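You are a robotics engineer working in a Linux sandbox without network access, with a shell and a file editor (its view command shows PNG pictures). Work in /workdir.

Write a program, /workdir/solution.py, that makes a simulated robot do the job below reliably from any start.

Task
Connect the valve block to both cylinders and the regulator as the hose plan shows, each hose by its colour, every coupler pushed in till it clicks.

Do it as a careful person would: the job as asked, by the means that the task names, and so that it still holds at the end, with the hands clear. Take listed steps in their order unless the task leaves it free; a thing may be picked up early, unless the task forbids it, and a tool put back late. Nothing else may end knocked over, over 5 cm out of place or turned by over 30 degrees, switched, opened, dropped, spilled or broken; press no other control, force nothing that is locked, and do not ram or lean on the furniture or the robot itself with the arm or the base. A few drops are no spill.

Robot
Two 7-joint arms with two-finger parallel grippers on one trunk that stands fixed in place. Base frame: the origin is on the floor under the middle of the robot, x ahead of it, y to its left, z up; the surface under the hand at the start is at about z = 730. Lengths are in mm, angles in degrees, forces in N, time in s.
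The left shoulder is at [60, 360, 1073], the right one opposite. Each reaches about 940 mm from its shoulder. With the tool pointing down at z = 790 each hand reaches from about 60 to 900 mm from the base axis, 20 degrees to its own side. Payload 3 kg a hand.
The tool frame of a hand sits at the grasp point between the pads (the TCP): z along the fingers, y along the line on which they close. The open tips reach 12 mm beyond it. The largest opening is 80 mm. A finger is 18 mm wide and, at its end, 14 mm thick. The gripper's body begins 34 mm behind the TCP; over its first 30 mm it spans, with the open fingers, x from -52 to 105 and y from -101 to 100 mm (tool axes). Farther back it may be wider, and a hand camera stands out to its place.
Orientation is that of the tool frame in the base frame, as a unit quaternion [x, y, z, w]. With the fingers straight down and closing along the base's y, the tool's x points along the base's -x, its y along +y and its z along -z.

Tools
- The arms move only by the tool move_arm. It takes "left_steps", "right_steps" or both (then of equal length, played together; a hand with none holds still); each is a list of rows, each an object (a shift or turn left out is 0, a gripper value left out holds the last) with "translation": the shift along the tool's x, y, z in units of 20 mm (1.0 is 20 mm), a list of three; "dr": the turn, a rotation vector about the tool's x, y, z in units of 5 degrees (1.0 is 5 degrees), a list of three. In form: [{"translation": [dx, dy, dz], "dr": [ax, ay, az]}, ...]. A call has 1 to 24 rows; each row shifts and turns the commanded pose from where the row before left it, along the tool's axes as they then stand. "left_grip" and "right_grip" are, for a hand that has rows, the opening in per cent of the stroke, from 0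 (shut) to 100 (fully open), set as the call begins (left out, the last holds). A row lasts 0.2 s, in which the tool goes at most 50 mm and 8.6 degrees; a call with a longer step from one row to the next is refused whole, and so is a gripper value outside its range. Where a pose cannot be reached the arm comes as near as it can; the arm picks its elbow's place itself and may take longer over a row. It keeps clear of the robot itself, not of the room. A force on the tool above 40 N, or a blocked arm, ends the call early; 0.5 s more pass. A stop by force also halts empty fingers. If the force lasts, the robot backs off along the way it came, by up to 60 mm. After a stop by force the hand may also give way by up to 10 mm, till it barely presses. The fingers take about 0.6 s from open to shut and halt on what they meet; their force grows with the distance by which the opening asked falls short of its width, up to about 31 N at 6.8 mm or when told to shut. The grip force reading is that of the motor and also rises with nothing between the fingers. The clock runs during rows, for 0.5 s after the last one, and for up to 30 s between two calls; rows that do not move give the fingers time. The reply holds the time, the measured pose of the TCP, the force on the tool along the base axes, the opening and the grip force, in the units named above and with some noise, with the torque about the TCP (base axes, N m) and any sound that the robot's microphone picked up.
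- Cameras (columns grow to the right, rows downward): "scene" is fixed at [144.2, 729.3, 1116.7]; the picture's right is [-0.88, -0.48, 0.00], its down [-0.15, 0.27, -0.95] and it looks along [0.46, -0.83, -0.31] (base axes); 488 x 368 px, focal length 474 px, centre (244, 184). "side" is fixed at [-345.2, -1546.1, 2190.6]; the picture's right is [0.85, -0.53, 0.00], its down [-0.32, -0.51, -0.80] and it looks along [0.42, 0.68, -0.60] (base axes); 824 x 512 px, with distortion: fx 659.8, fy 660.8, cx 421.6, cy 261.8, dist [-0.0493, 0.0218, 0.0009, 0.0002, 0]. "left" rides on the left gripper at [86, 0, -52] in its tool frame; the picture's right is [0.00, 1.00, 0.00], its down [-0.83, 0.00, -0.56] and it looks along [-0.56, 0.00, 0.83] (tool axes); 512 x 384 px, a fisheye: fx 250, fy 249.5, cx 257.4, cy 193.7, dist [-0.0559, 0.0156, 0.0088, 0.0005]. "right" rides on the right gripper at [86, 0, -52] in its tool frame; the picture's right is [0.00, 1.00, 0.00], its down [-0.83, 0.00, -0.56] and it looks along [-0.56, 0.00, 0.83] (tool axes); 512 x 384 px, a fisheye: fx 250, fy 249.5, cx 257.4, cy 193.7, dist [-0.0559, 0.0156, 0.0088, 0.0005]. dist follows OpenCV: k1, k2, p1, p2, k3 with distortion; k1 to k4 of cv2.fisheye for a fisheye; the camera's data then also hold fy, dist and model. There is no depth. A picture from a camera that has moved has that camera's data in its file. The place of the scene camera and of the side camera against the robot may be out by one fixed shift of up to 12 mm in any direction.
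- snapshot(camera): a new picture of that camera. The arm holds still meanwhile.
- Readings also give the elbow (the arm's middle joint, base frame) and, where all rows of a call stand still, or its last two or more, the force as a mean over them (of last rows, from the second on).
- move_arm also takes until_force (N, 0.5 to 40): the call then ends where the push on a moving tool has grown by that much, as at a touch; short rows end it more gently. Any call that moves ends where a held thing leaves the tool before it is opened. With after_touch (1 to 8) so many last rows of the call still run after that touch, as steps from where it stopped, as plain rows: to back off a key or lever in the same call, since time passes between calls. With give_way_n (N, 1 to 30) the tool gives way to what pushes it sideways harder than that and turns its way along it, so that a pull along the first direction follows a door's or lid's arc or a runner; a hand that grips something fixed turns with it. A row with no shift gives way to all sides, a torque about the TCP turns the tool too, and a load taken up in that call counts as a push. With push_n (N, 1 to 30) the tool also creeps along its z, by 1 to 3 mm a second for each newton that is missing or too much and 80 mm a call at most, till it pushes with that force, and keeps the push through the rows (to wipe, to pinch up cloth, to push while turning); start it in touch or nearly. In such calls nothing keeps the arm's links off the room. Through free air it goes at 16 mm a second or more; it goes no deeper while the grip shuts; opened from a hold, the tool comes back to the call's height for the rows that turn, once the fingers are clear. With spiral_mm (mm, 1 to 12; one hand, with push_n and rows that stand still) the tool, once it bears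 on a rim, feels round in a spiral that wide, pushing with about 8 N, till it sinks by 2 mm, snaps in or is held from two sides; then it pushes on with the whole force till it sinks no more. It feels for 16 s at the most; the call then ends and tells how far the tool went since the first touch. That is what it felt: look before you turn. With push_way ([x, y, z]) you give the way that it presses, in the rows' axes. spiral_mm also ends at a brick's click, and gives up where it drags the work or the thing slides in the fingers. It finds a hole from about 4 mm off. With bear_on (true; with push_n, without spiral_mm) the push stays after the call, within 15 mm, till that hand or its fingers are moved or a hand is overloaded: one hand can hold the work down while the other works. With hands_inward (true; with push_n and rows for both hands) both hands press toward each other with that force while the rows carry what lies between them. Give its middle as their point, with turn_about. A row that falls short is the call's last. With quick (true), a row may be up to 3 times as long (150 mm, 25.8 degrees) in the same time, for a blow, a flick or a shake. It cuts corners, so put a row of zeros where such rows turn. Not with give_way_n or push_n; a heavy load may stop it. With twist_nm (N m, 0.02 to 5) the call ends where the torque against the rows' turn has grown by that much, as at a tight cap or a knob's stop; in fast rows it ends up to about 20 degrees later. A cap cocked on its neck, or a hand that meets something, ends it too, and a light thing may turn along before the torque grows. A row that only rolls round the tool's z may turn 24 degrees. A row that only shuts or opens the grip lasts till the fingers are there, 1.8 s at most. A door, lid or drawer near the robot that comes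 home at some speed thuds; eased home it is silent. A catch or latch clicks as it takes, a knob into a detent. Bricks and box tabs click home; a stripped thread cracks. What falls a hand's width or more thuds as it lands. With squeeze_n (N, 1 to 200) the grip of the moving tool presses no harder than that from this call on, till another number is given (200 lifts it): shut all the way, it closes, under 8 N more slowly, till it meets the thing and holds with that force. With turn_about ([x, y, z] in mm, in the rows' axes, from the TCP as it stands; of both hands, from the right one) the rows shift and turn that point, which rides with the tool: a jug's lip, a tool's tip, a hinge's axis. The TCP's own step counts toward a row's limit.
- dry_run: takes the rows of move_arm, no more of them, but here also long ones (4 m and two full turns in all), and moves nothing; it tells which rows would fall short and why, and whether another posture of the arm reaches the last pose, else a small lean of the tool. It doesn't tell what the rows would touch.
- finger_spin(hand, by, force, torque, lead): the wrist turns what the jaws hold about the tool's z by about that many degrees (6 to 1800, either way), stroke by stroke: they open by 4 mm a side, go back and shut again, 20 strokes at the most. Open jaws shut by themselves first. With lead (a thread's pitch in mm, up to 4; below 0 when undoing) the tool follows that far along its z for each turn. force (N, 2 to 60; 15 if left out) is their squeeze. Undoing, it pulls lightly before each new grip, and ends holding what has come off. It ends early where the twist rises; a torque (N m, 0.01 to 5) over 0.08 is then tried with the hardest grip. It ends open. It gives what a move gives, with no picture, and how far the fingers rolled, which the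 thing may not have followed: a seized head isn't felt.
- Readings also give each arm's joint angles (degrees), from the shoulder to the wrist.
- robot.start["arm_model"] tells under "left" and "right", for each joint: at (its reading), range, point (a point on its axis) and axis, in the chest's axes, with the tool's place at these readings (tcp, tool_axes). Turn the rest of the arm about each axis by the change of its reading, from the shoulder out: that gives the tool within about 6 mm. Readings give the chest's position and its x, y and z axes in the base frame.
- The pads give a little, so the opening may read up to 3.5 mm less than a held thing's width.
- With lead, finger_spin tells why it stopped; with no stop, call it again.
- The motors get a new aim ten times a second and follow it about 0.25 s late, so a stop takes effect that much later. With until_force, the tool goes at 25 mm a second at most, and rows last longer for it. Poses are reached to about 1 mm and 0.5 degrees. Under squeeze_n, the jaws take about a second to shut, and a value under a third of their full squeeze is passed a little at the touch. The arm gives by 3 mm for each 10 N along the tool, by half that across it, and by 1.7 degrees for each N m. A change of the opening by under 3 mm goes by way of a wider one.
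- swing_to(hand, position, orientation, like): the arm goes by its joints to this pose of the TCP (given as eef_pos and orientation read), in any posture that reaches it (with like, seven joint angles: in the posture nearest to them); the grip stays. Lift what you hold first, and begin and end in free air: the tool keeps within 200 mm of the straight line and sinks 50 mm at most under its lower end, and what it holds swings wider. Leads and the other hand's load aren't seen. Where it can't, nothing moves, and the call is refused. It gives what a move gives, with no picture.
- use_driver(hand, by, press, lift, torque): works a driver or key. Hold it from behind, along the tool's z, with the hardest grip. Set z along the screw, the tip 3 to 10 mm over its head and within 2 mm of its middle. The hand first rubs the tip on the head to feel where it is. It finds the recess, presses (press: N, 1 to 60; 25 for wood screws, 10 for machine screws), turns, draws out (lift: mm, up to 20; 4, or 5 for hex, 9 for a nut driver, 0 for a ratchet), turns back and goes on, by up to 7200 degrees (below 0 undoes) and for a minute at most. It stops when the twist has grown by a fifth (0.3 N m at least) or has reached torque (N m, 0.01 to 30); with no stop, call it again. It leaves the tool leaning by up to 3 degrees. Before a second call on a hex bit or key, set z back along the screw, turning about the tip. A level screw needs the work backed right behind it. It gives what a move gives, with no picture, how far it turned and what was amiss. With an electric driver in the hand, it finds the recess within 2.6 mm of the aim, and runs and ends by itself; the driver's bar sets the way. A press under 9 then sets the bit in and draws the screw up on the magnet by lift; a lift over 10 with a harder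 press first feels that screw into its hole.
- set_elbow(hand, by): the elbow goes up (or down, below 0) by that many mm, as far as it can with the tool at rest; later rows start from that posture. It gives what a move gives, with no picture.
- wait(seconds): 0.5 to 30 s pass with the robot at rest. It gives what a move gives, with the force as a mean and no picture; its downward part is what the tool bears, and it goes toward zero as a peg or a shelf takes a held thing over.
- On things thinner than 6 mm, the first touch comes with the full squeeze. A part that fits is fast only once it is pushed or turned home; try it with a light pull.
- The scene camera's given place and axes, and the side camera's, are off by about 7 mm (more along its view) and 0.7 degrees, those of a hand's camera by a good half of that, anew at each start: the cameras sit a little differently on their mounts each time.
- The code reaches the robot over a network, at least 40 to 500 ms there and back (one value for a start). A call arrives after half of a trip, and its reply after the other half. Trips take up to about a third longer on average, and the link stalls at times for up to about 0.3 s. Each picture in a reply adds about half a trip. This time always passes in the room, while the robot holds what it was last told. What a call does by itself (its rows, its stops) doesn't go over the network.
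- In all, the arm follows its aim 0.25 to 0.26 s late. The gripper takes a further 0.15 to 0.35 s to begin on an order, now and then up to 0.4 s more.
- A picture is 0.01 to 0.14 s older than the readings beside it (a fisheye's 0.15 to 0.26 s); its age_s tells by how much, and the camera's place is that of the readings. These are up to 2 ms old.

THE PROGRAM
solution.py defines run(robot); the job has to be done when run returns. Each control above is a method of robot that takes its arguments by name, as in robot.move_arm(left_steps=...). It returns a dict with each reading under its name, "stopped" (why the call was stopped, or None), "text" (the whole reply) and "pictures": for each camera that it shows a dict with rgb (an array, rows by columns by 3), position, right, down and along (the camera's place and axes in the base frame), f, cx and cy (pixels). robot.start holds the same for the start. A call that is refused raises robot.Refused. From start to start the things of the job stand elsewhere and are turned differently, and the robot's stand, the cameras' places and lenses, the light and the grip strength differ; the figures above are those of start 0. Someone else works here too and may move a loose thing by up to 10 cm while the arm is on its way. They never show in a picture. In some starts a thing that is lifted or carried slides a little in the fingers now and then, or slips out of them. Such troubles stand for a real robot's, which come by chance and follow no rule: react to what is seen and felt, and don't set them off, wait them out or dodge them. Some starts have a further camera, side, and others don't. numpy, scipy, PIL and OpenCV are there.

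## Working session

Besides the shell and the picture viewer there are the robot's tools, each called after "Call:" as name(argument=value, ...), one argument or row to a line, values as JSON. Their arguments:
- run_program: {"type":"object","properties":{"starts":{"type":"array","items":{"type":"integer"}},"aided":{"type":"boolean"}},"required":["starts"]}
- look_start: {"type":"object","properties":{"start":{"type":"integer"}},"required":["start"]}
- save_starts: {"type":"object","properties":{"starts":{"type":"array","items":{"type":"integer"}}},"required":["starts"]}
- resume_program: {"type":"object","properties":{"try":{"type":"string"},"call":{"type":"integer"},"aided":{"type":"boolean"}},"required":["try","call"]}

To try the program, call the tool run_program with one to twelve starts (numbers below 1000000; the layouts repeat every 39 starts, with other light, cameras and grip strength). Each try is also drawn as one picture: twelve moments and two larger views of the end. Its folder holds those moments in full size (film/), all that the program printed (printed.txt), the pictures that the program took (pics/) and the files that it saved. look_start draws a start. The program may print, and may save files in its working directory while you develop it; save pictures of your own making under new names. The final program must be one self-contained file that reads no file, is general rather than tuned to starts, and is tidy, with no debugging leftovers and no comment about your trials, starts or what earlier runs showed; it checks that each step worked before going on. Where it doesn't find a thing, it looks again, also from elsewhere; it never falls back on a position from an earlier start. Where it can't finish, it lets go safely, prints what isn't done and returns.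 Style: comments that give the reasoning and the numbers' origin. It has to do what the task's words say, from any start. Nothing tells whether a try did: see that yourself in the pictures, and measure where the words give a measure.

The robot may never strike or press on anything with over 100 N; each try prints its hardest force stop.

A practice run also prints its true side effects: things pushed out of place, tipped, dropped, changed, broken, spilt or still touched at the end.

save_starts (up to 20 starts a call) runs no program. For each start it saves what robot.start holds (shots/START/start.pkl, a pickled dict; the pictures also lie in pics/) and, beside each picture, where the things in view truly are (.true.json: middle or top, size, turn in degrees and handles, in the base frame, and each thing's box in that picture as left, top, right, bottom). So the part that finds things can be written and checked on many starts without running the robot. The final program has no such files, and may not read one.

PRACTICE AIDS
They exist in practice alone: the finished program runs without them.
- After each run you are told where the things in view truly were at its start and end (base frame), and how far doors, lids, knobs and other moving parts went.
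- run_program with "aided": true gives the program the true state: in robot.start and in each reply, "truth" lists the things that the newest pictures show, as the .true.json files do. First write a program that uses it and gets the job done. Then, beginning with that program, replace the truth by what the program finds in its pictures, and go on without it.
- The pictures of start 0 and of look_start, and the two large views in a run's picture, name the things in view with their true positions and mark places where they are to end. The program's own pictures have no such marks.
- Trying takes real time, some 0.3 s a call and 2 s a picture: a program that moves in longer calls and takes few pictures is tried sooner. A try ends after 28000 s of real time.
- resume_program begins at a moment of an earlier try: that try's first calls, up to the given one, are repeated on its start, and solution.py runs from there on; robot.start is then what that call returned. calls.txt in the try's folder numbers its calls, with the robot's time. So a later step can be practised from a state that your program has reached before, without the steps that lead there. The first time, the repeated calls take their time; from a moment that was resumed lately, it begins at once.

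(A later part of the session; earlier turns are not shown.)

```bash
cd /workdir; ls; ls src dev runs; wc -l src/*; cat build.sh
```

```text
__pycache__
build.sh
dev
pics
runs
shots
solution.py
src
start0
view
dev:
base.py
cams.pkl
e1.py
e2.py
e3.py
e4.py
e5.py
e6.py
e7.py
e8.py
lib.py
mont.py
obs.pkl
rigs.pkl
sheet.py
show.py
sol.py
t1.py
t10.py
t11.py
t12.py
t13.py
t14.py
t15.py
t16.py
t17.py
t18.py
t19.py
t2.py
t20.py
t21.py
t3.py
t4.py
t5.py
t6.py
t7.py
t8.py
t9.py

runs:
003_start0
004_start0
005_start0
006_start0
007_start0
008_start0
009_start0
009_start14
009_start20
009_start31
009_start34
009_start5
010_start39
010_start44
010_start48
010_start53
010_start59
010_start61
010_start66
010_start73
011_start44

src:
a_head.py
b_arm.py
c_view.py
d_rig.py
e_colour.py
f_plan.py
g_table.py
h_planner.py
i_hands.py
j_job.py
z_debug.py
   93 src/a_head.py
  180 src/b_arm.py
   46 src/c_view.py
   75 src/d_rig.py
   29 src/e_colour.py
   32 src/f_plan.py
  136 src/g_table.py
  192 src/h_planner.py
  122 src/i_hands.py
  128 src/j_job.py
   66 src/z_debug.py
 1099 total
#!/bin/bash
cd /workdir
if [ "$1" = final ]; then cat src/[a-y]_*.py > solution.py; else cat src/[a-z]_*.py > solution.py; fi
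python -m py_compile solution.py && wc -l solution.py
```

```bash
cd /workdir; cat src/a_head.py src/b_arm.py src/c_view.py
```

```text
"""Connect the air hoses of a pneumatic rig as its hose plan shows.

The hands' cameras find the row of ports, calibrate themselves on it and read the plan.
Then one loop runs until all ten ports are filled: look at the table, choose one step, look
at its site from close by, do it. A step plugs a coupler, or first makes one free to be
gripped, by raking its hose away from the rail or by shifting it to a clear place.

Lengths are in mm, angles in degrees, forces in N. Nearly all geometry is in the rig frame:
its origin is on the table under the middle valve port, x runs into the ports, y to the
left, z up. A tool pose is (x, y, z, yaw, lean, roll): all angles 0 is fingers down with
the camera on the robot's side, and lean tips the fingers forward.
"""
from dataclasses import dataclass, field

import cv2
import numpy as np
from scipy import ndimage
from scipy.optimize import least_squares, minimize
from scipy.spatial.transform import Rotation

HANDS = ("left", "right")
COLOURS = ("red", "yellow", "green", "blue", "black")

# The rig's build, measured in rectified close-ups of it.
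TABLE_Z = 730.0
PORT_NAMES = ("CLAMP OUT", "CLAMP IN", "1", "2", "3", "4", "P", "FEED OUT", "FEED IN", "AIR")
PORT_Y = np.array([310.0, 190, 80, 40, 0, -40, -80, -170, -290, -405])
PORT_Z = 45.0
PORTS = np.stack([0 * PORT_Y, PORT_Y, 0 * PORT_Y + PORT_Z], -1)
RING_RADII = (5.3, 9.6)
# Solid parts as (x of the front, y from, y to, top); all behind a front counts as solid.
RIG_BOXES = np.array([
    [10, -465, 405, 21],      # rail
    [0, 170, 330, 71],        # CLAMP cylinder
    [0, -110, 110, 81],       # valve block
    [0, -310, -150, 71],      # FEED cylinder
    [0, -435, -375, 96],      # regulator
    [18, -375, 170, 55],      # piston rods
    [25, -70, 70, 105],       # solenoids with their buttons
    [20, -425, -385, 125],    # the regulator's knob
    [70, -500, 500, 345],     # wherever the plan may stand
], float)

# A coupler along its axis, from the middle of its coloured hexagon (15 across flats).
BODY_END, TIP_END, FERRULE_END = 13.0, 26.0, -23.0
BODY_RADIUS, LYING_Z = 8.6, 7.5
HOSE_RADIUS, HOSE_LENGTH = 3.1, 470.0
RUN_STEP = 5.0      # between the points of a traced hose


class Unfinished(Exception):
    """The job cannot go on."""


class Setback(Exception):
    """A step didn't work out; the job goes on from a new look at the table."""


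def rotation(yaw, pitch=0.0, roll=0.0):
    """Axes turned by yaw about z, with x then raised by pitch, then rolled about x."""
    return Rotation.from_euler("ZYX", [yaw, -pitch, roll], degrees=True).as_matrix()


FINGERS_DOWN = np.diag([-1.0, 1.0, -1.0])


def tool_axes(pose):
    return rotation(*pose[3:]) @ FINGERS_DOWN


def tool_pose(point, yaw=0.0, lean=0.0):
    return np.array([*point, yaw, lean, 0.0])


def shifted(pose, x=0.0, y=0.0, z=0.0):
    return pose + [x, y, z, 0, 0, 0]


def heading(yaw):
    return np.stack([np.cos(np.radians(yaw)), np.sin(np.radians(yaw))], -1)


def nearest_angle(angle, near):
    return near + (angle - near + 180) % 360 - 180


def sample(image, uv):
    """Bilinear values of an image at a 2-D array of (column, row) places; 0 outside it."""
    return cv2.remap(image, uv.astype(np.float32), None, cv2.INTER_LINEAR)


def ramp(value, zero, one):
    return np.clip((value - zero) / (one - zero), 0, 1)


# ---------------------------------------------------------------------------- arms

class Kinematics:
    """The arm's joints, for telling beforehand whether a pose is in reach."""

    def __init__(self, model, start):
        chest, chest_axes = np.array(start["chest position"]), np.array(start["chest axes"]).T
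        self.at = np.radians(model["at"])
        self.limits = np.radians(model["range"])
        self.points = chest + np.array(model["point"]) @ chest_axes.T
        self.axes = np.array(model["axis"]) @ chest_axes.T
        self.tcp = chest + chest_axes @ model["tcp"]
        self.tool = chest_axes @ np.array(model["tool_axes"]).T

    def forward(self, joints):
        """The tool's place and axes in the base frame, and the Jacobian."""
        turns = Rotation.from_rotvec(self.axes * (joints - self.at)[:, None]).as_matrix()
        axes, points, total, shift = [], [], np.eye(3), np.zeros(3)
        for axis, point, turn in zip(self.axes, self.points, turns):
            axes.append(total @ axis)
            points.append(total @ point + shift)
            shift = shift + total @ (point - turn @ point)
            total = total @ turn
        tcp = total @ self.tcp + shift
        return tcp, total @ self.tool, np.hstack([np.cross(axes, tcp - points), axes]).T

    def solve(self, way, swivel):
        """Joints at the end of a way of (place, axes) from the start; None if out of reach.

        The third joint, which swings the elbow outward, is led to `swivel`.
        """
        joints, free = self.at.copy(), [0, 1, 3, 4, 5, 6]
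        scale = np.array([1, 1, 1, 300, 300, 300])      # a radian counts as 300 mm
        for count, (place, axes) in enumerate(way + way[-1:] * 6, 1):
            joints[2] = np.radians(swivel) * min(count / len(way), 1)
            tcp, tool, jacobian = self.forward(joints)
            miss = scale * np.r_[place - tcp, Rotation.from_matrix(axes @ tool.T).as_rotvec()]
            jacobian = scale[:, None] * jacobian[:, free]
            step = np.linalg.solve(jacobian.T @ jacobian + 100 * np.eye(6), jacobian.T @ miss)
            joints[free] += np.clip(step, -0.5, 0.5)
        # The elbow keeps a good bend, as a stretched arm places poorly.
        spare = np.radians([3, 3, 3, 32, 3, 3, 3]), np.radians(3)
        inside = (joints > self.limits[:, 0] + spare[0]) & (joints < self.limits[:, 1] - spare[1])
        return joints if np.linalg.norm(miss) < 1 and inside.all() else None


class Arm:
    """One arm with its gripper and camera, moved by poses in the rig frame."""

    STROKE = 80.0
    CAMERA_PLACE = np.array([86.4, 0.0, -51.8])

    def __init__(self, robot, hand):
        self.robot, self.hand, self.reply = robot, hand, robot.start
        self.side = 1 if hand == "left" else -1
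        self.kinematics = Kinematics(robot.start["arm_model"][hand], robot.start)
        picture = robot.start["pictures"][hand]
        place, axes = self.base_pose()
        self.camera_axes = axes.T @ picture_axes(picture)
        # The TCP reading and the camera's given place disagree by a steady millimetre or so.
        self.offset = picture["position"] - (place + axes @ self.CAMERA_PLACE)
        self.mount_error = np.zeros(6)      # the camera's true seat: shift, rotation vector
        self.table_colour = None
        self.aim = np.zeros(6)
        self.set_rig(np.array([0.0, 0.0, TABLE_Z, 0.0]))

    def set_rig(self, rig):
        """Place the rig frame: (x, y, z, yaw) in the base frame, as this arm sees it."""
        self.rig, self.rig_axes, self.reach = rig, rotation(rig[3]), {}
        self.aim = self.pose()

    def read(self, name):
        return self.reply[f"{self.hand}_{name}"]

    def base_pose(self):
        return np.array(self.read("eef_pos")), Rotation.from_quat(self.read("orientation")).as_matrix()

    def to_base(self, pose):
        return self.rig[:3] + self.rig_axes @ pose[:3], self.rig_axes @ tool_axes(pose)

    def pose(self):
        """The measured pose, its yaw counted on from the commanded one."""
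        place, axes = self.base_pose()
        turn = Rotation.from_matrix(self.rig_axes.T @ axes @ FINGERS_DOWN)
        yaw, dip, roll = turn.as_euler("ZYX", degrees=True)
        return np.r_[(place - self.rig[:3]) @ self.rig_axes, nearest_angle(yaw, self.aim[3]), -dip, roll]

    def force(self):
        return np.array(self.reply.get(f"{self.hand}_mean force", self.read("force"))) @ self.rig_axes

    def width(self):
        return self.read("gripper_width")

    def joints_for(self, pose):
        start = tool_pose((self.kinematics.tcp - self.rig[:3]) @ self.rig_axes)
        way = [self.to_base(step) for step in np.linspace(start, pose, 7)[1:]]
        for swivel in (0, -45):     # an elbow swung outward lets the hand turn farther outward
            joints = self.kinematics.solve(way, swivel)
            if joints is not None:
                return joints
        return None

    def reaches(self, *poses):
        grain = np.array([20, 20, 20, 5, 5, 5])     # poses this near each other share an answer
        for pose in poses:
            key = tuple(np.round(pose / grain))
            if key not in self.reach:
                across = -self.side * self.to_base(pose)[0][1]      # the other hand waits over there
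                self.reach[key] = across < 330 and self.joints_for(pose) is not None
            if not self.reach[key]:
                return False
        return True

    def call(self, rows, opening=None, **options):
        if opening is not None:
            options[f"{self.hand}_grip"] = min(100 * opening / self.STROKE, 100)
        self.reply = self.robot.move_arm(**{f"{self.hand}_steps": rows}, **options)
        return self.reply

    def still(self, rows=1, **options):
        return self.call([{"translation": [0, 0, 0]}] * rows, **options)

    def travel(self, *poses, step=40.0, rest=0, **options):
        """Go through the poses by at most `step` mm a row; False if stopped or fallen short."""
        way = [self.aim]
        for pose in poses:
            change = pose - way[-1]
            count = max(np.linalg.norm(change[:3]) / step, np.abs(change[3:]).sum() / 8.0, 1)
            way.extend(np.linspace(way[-1], pose, int(np.ceil(count)) + 1)[1:])
        way += way[-1:] * rest
        for first in range(0, len(way) - 1, 24):
            part, rows = way[first:first + 25], []
            for before, after in zip(part, part[1:]):
                axes = tool_axes(before)
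                turn = Rotation.from_matrix(axes.T @ tool_axes(after)).as_rotvec(degrees=True)
                rows.append({"translation": ((after - before)[:3] @ axes / 20).tolist(),
                             "dr": (turn / 5).tolist()})
            reply = self.call(rows, **options)
            self.aim = part[-1]
            if reply["stopped"] or "out of reach" in reply["text"]:
                self.aim = self.pose()      # the robot has given up the rest of the way
                return False
        return True

    def go(self, *poses, **options):
        """Travel in free air, and make up for it if the commanded pose has drifted."""
        if not self.travel(*poses, **options):
            return False
        miss = np.abs(self.pose() - self.aim)
        if miss[:3].max() > 4 or miss[3:].max() > 1.2:
            self.aim = self.pose()
            return self.travel(poses[-1], step=10)
        return True

    def settle(self, pose):
        """Trim the commanded pose, as joint friction leaves the tool up to 3 mm off."""
        for _ in range(2):
            miss = (pose - self.pose())[:3]
            if np.linalg.norm(miss) < 1.0:
                break
            self.travel(shifted(self.aim, *(0.7 * miss)))

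    def look(self):
        return View(self, self.robot.snapshot(camera=self.hand)["pictures"][self.hand])

    def reset_posture(self):
        """The elbow wanders over many moves, into postures that cost the wrist its range."""
        joints = self.joints_for(self.aim)
        if joints is None or abs(self.read("joint angles")[2]) < 20:
            return
        place, axes = self.to_base(self.aim)
        try:
            self.reply = self.robot.swing_to(
                hand=self.hand, position=place.tolist(), like=np.degrees(joints).tolist(),
                orientation=Rotation.from_matrix(axes).as_quat().tolist())
        except self.robot.Refused:
            return
        self.aim = self.pose()


# ---------------------------------------------------------------------------- pictures

def picture_axes(picture):
    axes = np.array([picture["right"], picture["down"], picture["along"]]).T
    return Rotation.from_matrix(axes).as_matrix()


class View:
    """A picture of a hand's fisheye camera, with the means to find rig points in it."""

    FINGER_ROW = 252        # the fingers and the gripper's body fill the rows below
    LENS_RADIUS = 248       # beyond this the picture is black

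    def __init__(self, arm, picture):
        self.arm, self.picture = arm, picture
        self.rgb = picture["rgb"].astype(np.float32)
        self.focal = np.array([picture["f"], picture["fy"]])
        self.middle = np.array([picture["cx"], picture["cy"]])
        self.base_axes = picture_axes(picture)
        self.place_camera(arm.rig, arm.mount_error)

    def place_camera(self, rig, mount_error):
        rig_axes = rotation(rig[3])
        place = self.picture["position"] - self.arm.offset + self.base_axes @ mount_error[:3]
        twist = Rotation.from_rotvec(mount_error[3:], degrees=True).as_matrix()
        self.place = (place - rig[:3]) @ rig_axes
        self.axes = rig_axes.T @ self.base_axes @ twist

    def project(self, points):
        local = (points - self.place) @ self.axes
        across = np.hypot(local[..., 0], local[..., 1]) + 1e-9
        angle = np.arctan2(across, local[..., 2])
        k1, k2, k3, k4 = self.picture["dist"]
        square = angle * angle
        radius = angle * (1 + square * (k1 + square * (k2 + square * (k3 + square * k4))))
        return self.middle + self.focal * local[..., :2] * (radius / across)[..., None]

    def shows(self, uv):
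        """Whether these pixels are in the picture and clear of the gripper."""
        return ((uv[..., 1] > 1) & (uv[..., 1] < self.FINGER_ROW)
                & (np.linalg.norm(uv - self.middle, axis=-1) < self.LENS_RADIUS))

    def blueness(self):
        return np.log((self.rgb[..., 2] + 8) / (self.rgb[..., 0] + 8))
```

```bash
cd /workdir; cat src/d_rig.py src/e_colour.py src/f_plan.py
```

```text
# ---------------------------------------------------------------------------- the rig

def find_rig(views):
    """The rig's rough (x, y, z, yaw), from views whose frame is still the table's; or None.

    Every place at the ports' height is scored for a blue ring on a plain face; the row of
    ten ports is then slid and turned over that map.
    """
    cell = 2.0
    xs, ys = np.arange(500, 900, cell), np.arange(-850, 750, cell)
    x, y = np.meshgrid(xs, ys, indexing="ij")
    points = np.stack([x, y, 0 * x + PORT_Z], -1)
    rings = np.zeros(x.shape, np.float32)
    for view in views:
        blue, uv = view.blueness(), view.project(points)
        left, up = view.project(points + [0, 1, 0]) - uv, view.project(points + [0, 0, 1]) - uv
        spokes = [a * left + b * up for a, b in heading(np.arange(0, 360, 45))]
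        ring = np.mean([sample(blue, uv + 7 * spoke) for spoke in spokes], 0)
        face = np.array([sample(blue, uv + 15 * spoke) for spoke in spokes])
        rings = np.maximum(rings, ramp(ring - face.max(0), 0, 0.25) * (np.ptp(face, axis=0) < 0.4))
    rings = ndimage.maximum_filter(rings, 3)
    best, rig = 5.5, None       # more than half of the ten rings must show
    for yaw in np.arange(-20, 20.1, 0.4):
        offsets = np.round(np.outer(PORT_Y, heading(yaw + 90)) / cell).astype(int)
        score = ndimage.uniform_filter(sum(np.roll(rings, -offset, (0, 1)) for offset in offsets), 3)
        i, j = np.unravel_index(score.argmax(), score.shape)
        if score[i, j] > best:
            best, rig = score[i, j], np.array([xs[i], ys[j], TABLE_Z, yaw])
    return rig


def find_ring(view, port):
    """The pixel at the middle of a port's ring, looked for within 14 mm; or None."""
    cell = 0.4
    span = np.arange(-27, 27.1, cell)
    y, z = np.meshgrid(span, span)
    ray = port - view.place
    if not view.shows(view.project(port + [0, 0, 10])) or ray[0] < 0.35 * np.linalg.norm(ray):
        return None
    patch = sample(view.blueness(), view.project(port + np.stack([0 * y, y, z], -1)))
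    radius = np.hypot(y, z)[35:-35, 35:-35]
    ring = ramp(radius, RING_RADII[0] - 0.7, RING_RADII[0] + 0.7)
    ring *= ramp(radius, RING_RADII[1] + 0.7, RING_RADII[1] - 0.7)
    match = cv2.matchTemplate(patch, ring.astype(np.float32), cv2.TM_CCOEFF_NORMED)
    if match.max() < 0.6:
        return None
    row, column = ndimage.center_of_mass(np.maximum(match - 0.93 * match.max(), 0))
    return view.project(port + [0, (column - 35) * cell, (row - 35) * cell])


def calibrate(arm, views):
    """Fit the rig's pose and the camera's seat to the rings; False if they fit badly."""
    for _ in range(2):      # the second round finds the rings in better rectified patches
        seen = [(view, port, find_ring(view, port)) for view in views for port in PORTS]
        seen = [item for item in seen if item[2] is not None]
        if len(seen) < 16:
            return False

        def misses(values):
            for view in views:
                view.place_camera(values[:4], values[4:])
            pixels = [view.project(port) - uv for view, port, uv in seen]
            # A ring is off by some 0.15 px, the seat by some 4 mm and 0.4 degrees.
            return np.r_[np.ravel(pixels) / 0.15, (values[2] - TABLE_Z) / 0.1, values[4:7] / 4, values[7:] / 0.5]

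        fit = least_squares(misses, np.r_[arm.rig, arm.mount_error], x_scale="jac")
        fit = least_squares(misses, fit.x, loss="cauchy", f_scale=2, x_scale="jac")
        spread = np.median(np.abs(misses(fit.x)))
    if spread > 3:
        return False
    arm.mount_error = fit.x[4:]
    arm.set_rig(fit.x[:4])
    return True


# ---------------------------------------------------------------------------- colours

# What red, yellow, green and blue add to a pixel's shares of R, G and B (a third each once
# the picture is divided by the table's colour), and what anything grey or black adds.
TINTS = np.array([[0.21, -0.11, -0.09], [0.11, 0.07, -0.17], [-0.13, 0.12, 0.02], [-0.22, -0.06, 0.29]], np.float32)
GREY_TINT = np.array([-0.04, -0.01, 0.06], np.float32)
METAL = len(COLOURS)


def classify(ratio, backdrop):
    """How surely each pixel is of each of COLOURS and, last, bare metal.

    `ratio` is the picture over the table's colour, `backdrop` the brightness round about.
    Black is dark or, where it glints, a dull grey; the shadows and blurred edges that line
    the coloured things look the same and are left out.
    """
    light = ratio.mean(-1) + 0.02
    tint = (ratio + 0.02) / (3 * light[..., None]) - 1 / 3
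    sizes = np.linalg.norm(TINTS, axis=1)
    along = tint @ TINTS.T / sizes
    aligned = along / (np.linalg.norm(tint, axis=-1, keepdims=True) + 1e-6)
    colours = ramp(along / sizes, 0.28, 0.55) * ramp(aligned, 0.75, 0.9)
    coloured = colours.max(-1)
    grey = ramp(tint @ GREY_TINT / (GREY_TINT @ GREY_TINT), 0.3, 0.7)
    black = ramp(ratio.max(-1) / backdrop - 0.4 * grey, 0.64, 0.46)
    black *= 1 - cv2.dilate(coloured, np.ones((5, 5)))
    return np.dstack([colours, black, grey * (1 - coloured) * (1 - black)])


# ---------------------------------------------------------------------------- the hose plan

# The share of R, G and B that the ink of each of COLOURS takes from the paper's white.
INKS = np.array([[0.08, 0.68, 0.68], [0.0, 0.12, 0.7], [0.68, 0.24, 0.55], [0.7, 0.42, 0.0], [0.7, 0.7, 0.7]])


def read_plan(view):
    """The colour that the plan gives each port, or None if the picture doesn't tell.

    The plan draws the ports to half scale as a row of dots, 239 mm up on a board that leans
    back by 25 degrees, and a line runs down from each dot. A comb with the ports' spacing is
    moved about until all its teeth lie on ink; the lines' colours are then read under them.
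    """
    paper = cv2.morphologyEx(cv2.blur(view.rgb, (3, 3)), cv2.MORPH_CLOSE, np.ones((15, 15)))
    taken = cv2.GaussianBlur(np.maximum(1 - view.rgb / (paper + 1), 0), (0, 0), 0.8)
    ink = taken.max(-1)
    places = np.stack(np.meshgrid(np.arange(100, 300, 3), np.arange(-200, 200, 2)), -1).reshape(-1, 1, 2)
    best = np.zeros(len(PORTS))
    for yaw in range(-16, 17, 2):
        dots = places + np.outer(0.505 * (PORT_Y - PORT_Y.mean()), heading(yaw + 90))
        teeth = np.array([view.project(np.insert(dots - 0.42 * down * heading(yaw), 2, 239 - 0.91 * down, -1))
                          for down in (0, 22, 34)])
        found = np.min([sample(ink, uv) for uv in teeth], 0) * view.shows(teeth[0])
        k = np.sqrt(found).sum(-1).argmax()
        if np.sqrt(found[k]).sum() > np.sqrt(best).sum():
            best, lines = found[k], sample(taken, teeth[1:, k])
    if best.min() < 0.15:
        return None
    upper, lower = (lines @ INKS.T / np.linalg.norm(INKS, axis=1)).argmax(-1)
    return upper if (upper == lower).all() and (np.bincount(upper, minlength=len(COLOURS)) == 2).all() else None
```

```bash
cd /workdir; cat src/g_table.py src/h_planner.py
```

```text
# ---------------------------------------------------------------------------- the table

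# The map of the table has a cell to the millimetre; its rows run along x, its columns along y.
MAP_FROM, MAP_TO = np.array([-480, -610]), np.array([6, 545])
MAP_POINTS = np.stack(np.meshgrid(*map(np.arange, MAP_FROM, MAP_TO), [5], indexing="ij"), -1)[:, :, 0]


def map_values(layer, points):
    """A map's values at (..., 2) rig places."""
    uv = (points - MAP_FROM)[..., ::-1].reshape(-1, points.shape[-2], 2)
    return sample(layer, uv).reshape(points.shape[:-1])


def patch(along, across, step=2.0):
    """A grid of (along, across) offsets over two ranges."""
    grids = [np.linspace(a, b, int((b - a) / step) + 1) for a, b in (along, across)]
    return np.stack(np.meshgrid(*grids), -1).reshape(-1, 2)


def laid(offsets, point, yaw):
    """The rig places of such offsets, about one or many points with their yaws."""
    point, yaw = np.asarray(point)[..., None, :], np.asarray(yaw)[..., None]
    return point + offsets[:, :1] * heading(yaw) + offsets[:, 1:] * heading(yaw + 90)


def mirrored(offsets):
    return np.vstack([offsets, offsets * [1, -1]])


class Sight:
    """What one view shows of the table, seen from straight above."""

    def __init__(self, view):
        uv = view.project(MAP_POINTS)
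        self.place = view.place
        # The distance to each cell, counted longer the more aslant it is seen.
        self.range = np.where(view.shows(uv), ((MAP_POINTS - view.place) ** 2).sum(-1) / view.place[2], np.inf)
        rgb = sample(view.rgb, uv)
        view.arm.table_colour = np.median(rgb[self.range < 2.2 * view.place[2]], 0)
        ratio = np.where(np.isfinite(self.range)[..., None], rgb / view.arm.table_colour, 1).astype(np.float32)
        backdrop = ndimage.percentile_filter(ratio[::4, ::4].mean(-1), 70, size=13)
        self.cover = classify(ratio, cv2.resize(backdrop, ratio.shape[1::-1]) + 0.01)


@dataclass
class End:
    """A loose coupler: the middle of its hexagon, where its tip points, the run of its hose."""
    colour: int
    point: np.ndarray
    yaw: float
    score: float        # of the fit; 0 if the place is only guessed from the hose's run
    run: np.ndarray = None


class Table:
    """The hoses and loose couplers on the table, each cell as its nearest sight shows it."""

    # The look of a coupler: (offsets, weight of its colour, weight of bare metal).
    PATTERN = (
        (patch((-12, 12), (-7, 7)), 1.0, 0.0),                      # hexagon
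        (mirrored(patch((-14, 14), (10, 14))), -0.5, 0.0),          # table beside it
        (patch((15, 19), (-10, 10)), -0.25, 0.0),                   # its front shoulder
        (patch((-19, -15), (-10, 10)), -0.25, 0.0),                 # its rear shoulder
        (patch((16, 24), (-2, 2)), 0.0, 0.15),                      # tip
        (patch((-21, -15), (-2, 2)), 0.0, 0.15),                    # ferrule
        (patch((-40, -26), (-2, 2)), 0.35, 0.0),                    # hose
        (patch((28, 42), (-4, 4)), -0.2, 0.0),                      # no hose beyond the tip
    )

    def __init__(self, sights, plan, filled):
        nearest = np.argmin([sight.range for sight in sights], 0)
        cover = sum(sight.cover * (nearest == k)[..., None] for k, sight in enumerate(sights))
        self.layers = [cv2.GaussianBlur(layer, (0, 0), 0.8) for layer in cv2.split(cover)]
        self.ends = []
        for colour in np.unique(plan[~filled]):
            ends = self.find_ends(colour)[:np.sum(plan[~filled] == colour)]
            for end in ends:
                end.run = self.trace(colour, end.point + FERRULE_END * heading(end.yaw), end.yaw + 180)
            for port in PORTS[filled & (plan == colour)] if not ends else []:
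                ends = [self.guess_end(colour, port, min(sights, key=lambda sight: abs(sight.place[1] - port[1])))]
            self.ends += ends

    def likeness(self, colour, point, yaw):
        score = 0
        for offsets, own, metal in self.PATTERN:
            layer = self.layers[colour if own else METAL]
            score = score + (own or metal) * map_values(layer, laid(offsets, point, yaw)).mean(-1)
        return score

    def find_ends(self, colour):
        """The best few fits of the pattern, tried wherever the colour is wider than a hose."""
        width, ends = cv2.GaussianBlur(self.layers[colour], (0, 0), 5), []
        peaks = np.argwhere((width > 0.55) & (width == cv2.dilate(width, np.ones((15, 15)))))
        for peak in sorted(peaks, key=lambda peak: -width[tuple(peak)])[:10]:
            best = np.r_[peak + MAP_FROM, 0.0]
            for shift, turns in ((3.0, np.arange(-180, 180, 12)), (1.5, np.arange(-9, 10, 3)), (0.5, np.arange(-3, 4))):
                shifts = shift * np.arange(-2, 3)
                tries = best + np.stack(np.meshgrid(shifts, shifts, turns), -1).reshape(-1, 3)
                scores = self.likeness(colour, tries[:, :2], tries[:, 2])
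                best = tries[scores.argmax()]
            ends.append(End(colour, best[:2], best[2], scores.max()))
        kept = []
        for end in sorted(ends, key=lambda end: -end.score):
            if end.score > 0.95 and all(np.linalg.norm(end.point - other.point) > 14 for other in kept):
                kept.append(end)
        return kept

    def guess_end(self, colour, port, sight):
        """Where a hose's hidden end must be, going by its run from the port."""
        leg = port + [-40, 0, 0]
        seen_at = sight.place + (leg - sight.place) * (sight.place[2] - 5) / (sight.place[2] - leg[2])
        run = self.trace(colour, seen_at[:2], 180)[::-1] + [0, 0, 180]
        return End(colour, run[0, :2] + FERRULE_END * heading(run[0, 2]), run[0, 2] - 180, 0.0, run)

    def trace(self, colour, point, yaw):
        """The (x, y, yaw) of a hose every RUN_STEP from a point on it, by a beam search.

        Other colours count for a little, which carries the search under crossing hoses.
        """
        own = cv2.GaussianBlur(self.layers[colour], (0, 0), 1.5)
        worth = np.maximum(own, 0.3 * np.max(self.layers[:METAL], 0))
        turns = np.arange(-12.0, 13, 4)
        runs, scores = np.array([[[*point, yaw]]]), np.zeros(1)
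        for _ in range(int(HOSE_LENGTH / RUN_STEP)):
            yaws = runs[:, -1, 2:] + turns
            points = runs[:, -1:, :2] + RUN_STEP * heading(yaws)
            totals = (scores[:, None] + map_values(worth, points) - (turns / 24) ** 2).ravel()
            states = np.dstack([points, yaws]).reshape(-1, 3)
            order = np.argsort(-totals)
            firsts = np.unique(np.round(states[order] / [1.5, 1.5, 4]), axis=0, return_index=True)[1]
            kept = order[np.sort(firsts)[:60]]
            runs, scores = np.hstack([runs[kept // len(turns)], states[kept, None]]), totals[kept]
        support = np.cumsum(map_values(own, runs[:1, :, :2])[0] - 0.15)
        return runs[0, :support.argmax() + 1]


# ---------------------------------------------------------------------------- choosing a step

# A coupler is held 7 mm behind its middle, which leaves the tip free, with the hand leaning
# back to clear the regulator. The heights are the TCP's where the fingers touch the table.
GRIP_BEHIND, GRIP_LEAN, GRIP_Z, GRIP_OPENING = 7.0, 15.0, 14.2, 26.0
PINCH_Z, PINCH_OPENING = 12.5, 18.0
RAKE_LEAN, RAKE_Z = 22.0, 15.0
# From this far off the ports, the gripper's 202 mm bar clears any plugged coupler.
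FREE_X = -150.0

# The gripper's low points as (ahead, aside, behind the TCP), felt out against the blocks.
OUTLINE = np.array(
    [(a, y, 34) for a in (-18, 18) for y in np.linspace(-101, 101, 15)]         # bar
    + [(a, y, 44) for a in np.linspace(24, 52, 8) for y in (-18, 0, 18)]        # bump on its back
    + [(a, y, 43) for a in (-45, -65, -85, -105) for y in (-30, -10, 10, 30)]   # camera
    + [(a, y, -12) for a in (-9, 9) for y in (-14, 0, 14)])                     # fingertips


def grip_pose(point, yaw):
    return tool_pose([*(point - GRIP_BEHIND * heading(yaw)), GRIP_Z], yaw, GRIP_LEAN)


def seated_pose(port):
    """Where the TCP is when a coupler that was gripped on the table is home in a port."""
    return tool_pose(PORTS[port] + [-BODY_END - GRIP_BEHIND, 0, GRIP_Z - LYING_Z], 0, GRIP_LEAN)


def fits(pose, filled):
    """Whether the gripper can come down to a pose beside the rig and the plugged couplers."""
    plugs = [[FERRULE_END - BODY_END - 2, y - 9, y + 9, PORT_Z + 9] for y in PORT_Y[filled]]
    front, right, left, top = np.vstack([RIG_BOXES, *plugs]).T
    x, y, z = (pose[:3] + OUTLINE @ rotation(*pose[3:]).T).T[..., None]
    return not np.any((x > front - 4) & (y > right - 4) & (y < left + 4) & (z < top + 1))


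@dataclass
class Step:
    """What to do next. The hand comes down on the table at `start` and ends at `finish`."""
    cost: float
    kind: str
    colour: int
    arm: Arm
    start: np.ndarray
    finish: np.ndarray
    port: int = None


class Planner:
    """Weighs the steps that the table allows.

    The base costs give the order: first rake out every hose that plugged couplers would shut
    in, then finish a hose that is begun, then begin the next. A step that was tried before
    at the same place costs more each time, so that another gets its turn.
    """

    def __init__(self, job, table):
        self.job, self.table = job, table
        self.anything = np.max(table.layers, 0)
        self.others = [np.max(table.layers[:k] + table.layers[k + 1:METAL], 0) for k in range(METAL)]

    def best(self):
        steps = []
        for colour in {end.colour for end in self.table.ends}:
            ends = [end for end in self.table.ends if end.colour == colour]
            begun = self.job.filled[self.job.plan == colour].any()
            shut_in = not begun and not any(fits(grip_pose(end.point, end.yaw), self.job.plan >= 0) for end in ends)
            for end in ends:
                base = 10 if begun else 25 - end.run[:, 0].mean() / 60      # inner hoses first
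                steps += [self.plug(end, base), self.rake(end, 0 if shut_in else base + 16)]
        step = min(filter(None, steps), key=lambda step: step.cost, default=None)
        for end in self.table.ends:
            base = 17 if self.job.filled[self.job.plan == end.colour].any() else 35
            if step is None or step.cost > base:
                step = min(filter(None, [step, self.shift(end, base)]), key=lambda step: step.cost, default=None)
        return step

    def area(self, layer, offsets, point, yaw):
        """The square millimetres that a layer covers in a patch."""
        return 4 * map_values(layer, laid(offsets, point, yaw)).sum(-1)

    def repeats(self, kind, colour, point):
        """How often this kind of step was spent on this hose, the more so at this place."""
        return sum(1 if np.linalg.norm(step.start[:2] - point) < 15 else 0.4
                   for step in self.job.spent if (step.kind, step.colour) == (kind, colour))

    def port_for(self, end):
        """The port for an end and the end's yaw, counted so that the hose forms a plain U.

        A hose's left end goes into its left port, turning clockwise on the way.
        """
        left, right = np.flatnonzero(self.job.plan == end.colour)
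        filled = self.job.filled
        is_left = filled[right] or (not filled[left] and end.point[1] > end.run[-1, 1])
        return (left, nearest_angle(end.yaw, 110)) if is_left else (right, nearest_angle(end.yaw, -110))

    def arm_for(self, *poses):
        """The arm that reaches all these poses, the nearer one if both do."""
        side = np.mean([pose[1] for pose in poses]) + self.job.arms[0].rig[1]
        return next((arm for arm in sorted(self.job.arms, key=lambda arm: -arm.side * side) if arm.reaches(*poses)), None)

    def plug(self, end, base):
        port, yaw = self.port_for(end)
        start = grip_pose(end.point, yaw)
        in_the_way = self.area(self.anything, mirrored(patch((-9, 9), (13, 27))), start[:2], yaw)
        if not end.score or in_the_way > 45 or not fits(start, self.job.filled):
            return None
        arm = self.arm_for(start, seated_pose(port))
        # A hose that lies across this one is lifted along, the more so near the coupler.
        covered = map_values(self.others[end.colour], end.run[None, :, :2])[0]
        cost = base + in_the_way / 15 + covered @ np.exp(-np.arange(len(covered)) / 40) / 2
        cost += self.area(self.others[end.colour], patch((-24, 26), (-10, 10)), end.point, yaw) / 40
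        cost += 5 * self.repeats("plug", end.colour, start[:2])
        return arm and Step(cost, "plug", end.colour, arm, start, seated_pose(port), port)

    def rake(self, end, base):
        """Set the shut fingers down behind the hose and draw it away from the rail.

        About 110 mm from the coupler, the hose's end follows without swinging round.
        """
        options = []
        for index, (x, y, yaw) in enumerate(end.run[:60]):
            edge = end.run[np.abs(end.run[:, 1] - y) < 15, 0].max()
            if index < 6 or x < FREE_X + 10 or abs(np.cos(np.radians(yaw))) > 0.7:
                continue
            for gap in (14, 10, 7):
                start = tool_pose([edge + gap, y, RAKE_Z], 0, RAKE_LEAN)
                if fits(start, self.job.filled):
                    cost = base + abs(index * RUN_STEP - 100) / 50 + (14 - gap) / 4 - end.point[0] / 100
                    cost += self.area(self.others[end.colour], patch((-8, 12), (-16, 16)), start[:2], 0) / 25
                    options.append((cost + 4 * self.repeats("rake", end.colour, start[:2]), index, start))
                    break
        for cost, _, start in sorted(options)[:6]:
            finish = np.r_[FREE_X - 15, start[1:]]
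            arm = self.arm_for(start, finish)
            if arm:
                return Step(cost, "rake", end.colour, arm, start, finish)
        return None

    def pinches(self, end):
        """The best few (cost, index in the run, pose) to pinch a hose, near its coupler."""
        options = []
        for index in range(3, min(len(end.run) - 3, 60)):
            point, (dx, dy) = end.run[index, :2], end.run[index - 3, :2] - end.run[index + 3, :2]
            yaw = np.degrees(np.arctan2(dy, dx))
            cost = index * RUN_STEP / 40 + 5 * self.repeats("shift", end.colour, point)
            cost += self.area(self.anything, mirrored(patch((-10, 10), (8, 24))), point, yaw) / 15
            cost += self.area(self.others[end.colour], patch((-10, 10), (-6, 6)), point, yaw) / 15
            if map_values(self.table.layers[end.colour], point[None, None])[0, 0] > 0.4:
                options += [(cost, index, tool_pose([*point, PINCH_Z], turn)) for turn in (yaw, nearest_angle(yaw + 180, 0))]
        kept = []
        for cost, index, pose in sorted(options, key=lambda option: option[0]):
            apart = all(abs(index - other) > 8 or abs(pose[3] - known[3]) > 90 for _, other, known in kept)
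            if len(kept) < 4 and apart and fits(pose, self.job.filled) and self.arm_for(pose):
                kept.append((cost, index, pose))
        return kept

    def shift(self, end, base):
        """Pinch the hose and lay its coupler down where it can be gripped and plugged.

        The hose is springy: it stays where it is put if it has swung about its far end as a
        whole, so any further turn costs extra.
        """
        port, yaw = self.port_for(end)
        room = ndimage.distance_transform_edt(self.others[end.colour] < 0.5).astype(np.float32)
        span, far, options = np.arange(-160, 161, 20), end.run[-1, :2], []
        moves = np.stack(np.meshgrid(span, span, [-60, -30, 0, 30, 60]), -1).reshape(-1, 3)
        begun = self.job.filled[self.job.plan == end.colour].any()
        for cost, index, start in self.pinches(end):
            places = start[:2] + moves[:, :2]
            before, after = (start[:2] - far) @ [1, 1j], (places - far) @ [1, 1j]
            turns = np.angle(after / before, deg=True) + moves[:, 2]
            lead = (end.point - start[:2]) @ [1, 1j] * np.exp(1j * np.radians(turns))
            points, yaws = places + np.c_[lead.real, lead.imag], yaw + turns
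            clearance = map_values(room, laid(patch((-30, 20), (0, 0), 10), points, yaws)).min(-1)
            costs = (cost + np.hypot(*moves[:, :2].T) / 80 + np.abs(moves[:, 2]) / 20
                     + np.maximum(abs(before) - np.abs(after), 0) / 60      # pushed, it buckles
                     + 8 * ramp(clearance, 55, 15) + np.maximum(np.abs(yaws) - 85, 0) / 10)
            good = (points[:, 0] < FREE_X - 15) & (points[:, 0] > -340) & (np.abs(points[:, 1] + 30) < 480)
            good &= np.hypot(*moves[:, :2].T) > 25
            if begun:
                good &= np.abs(after) < 0.92 * (HOSE_LENGTH - index * RUN_STEP)
            options += [(costs[k], start, tool_pose([*places[k], PINCH_Z], start[3] + turns[k]), points[k], yaws[k])
                        for k in np.flatnonzero(good)]
        for cost, start, finish, point, yaw in sorted(options, key=lambda option: option[0])[:400]:
            # The coupler must be in reach even if it springs back some way.
            if fits(finish, self.job.filled) and self.arm_for(grip_pose(point, yaw + 10 * np.sign(yaw)), seated_pose(port)):
                arm = self.arm_for(start, finish)
                if arm:
                    return Step(base + cost, "shift", end.colour, arm, start, finish)
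        return None
```

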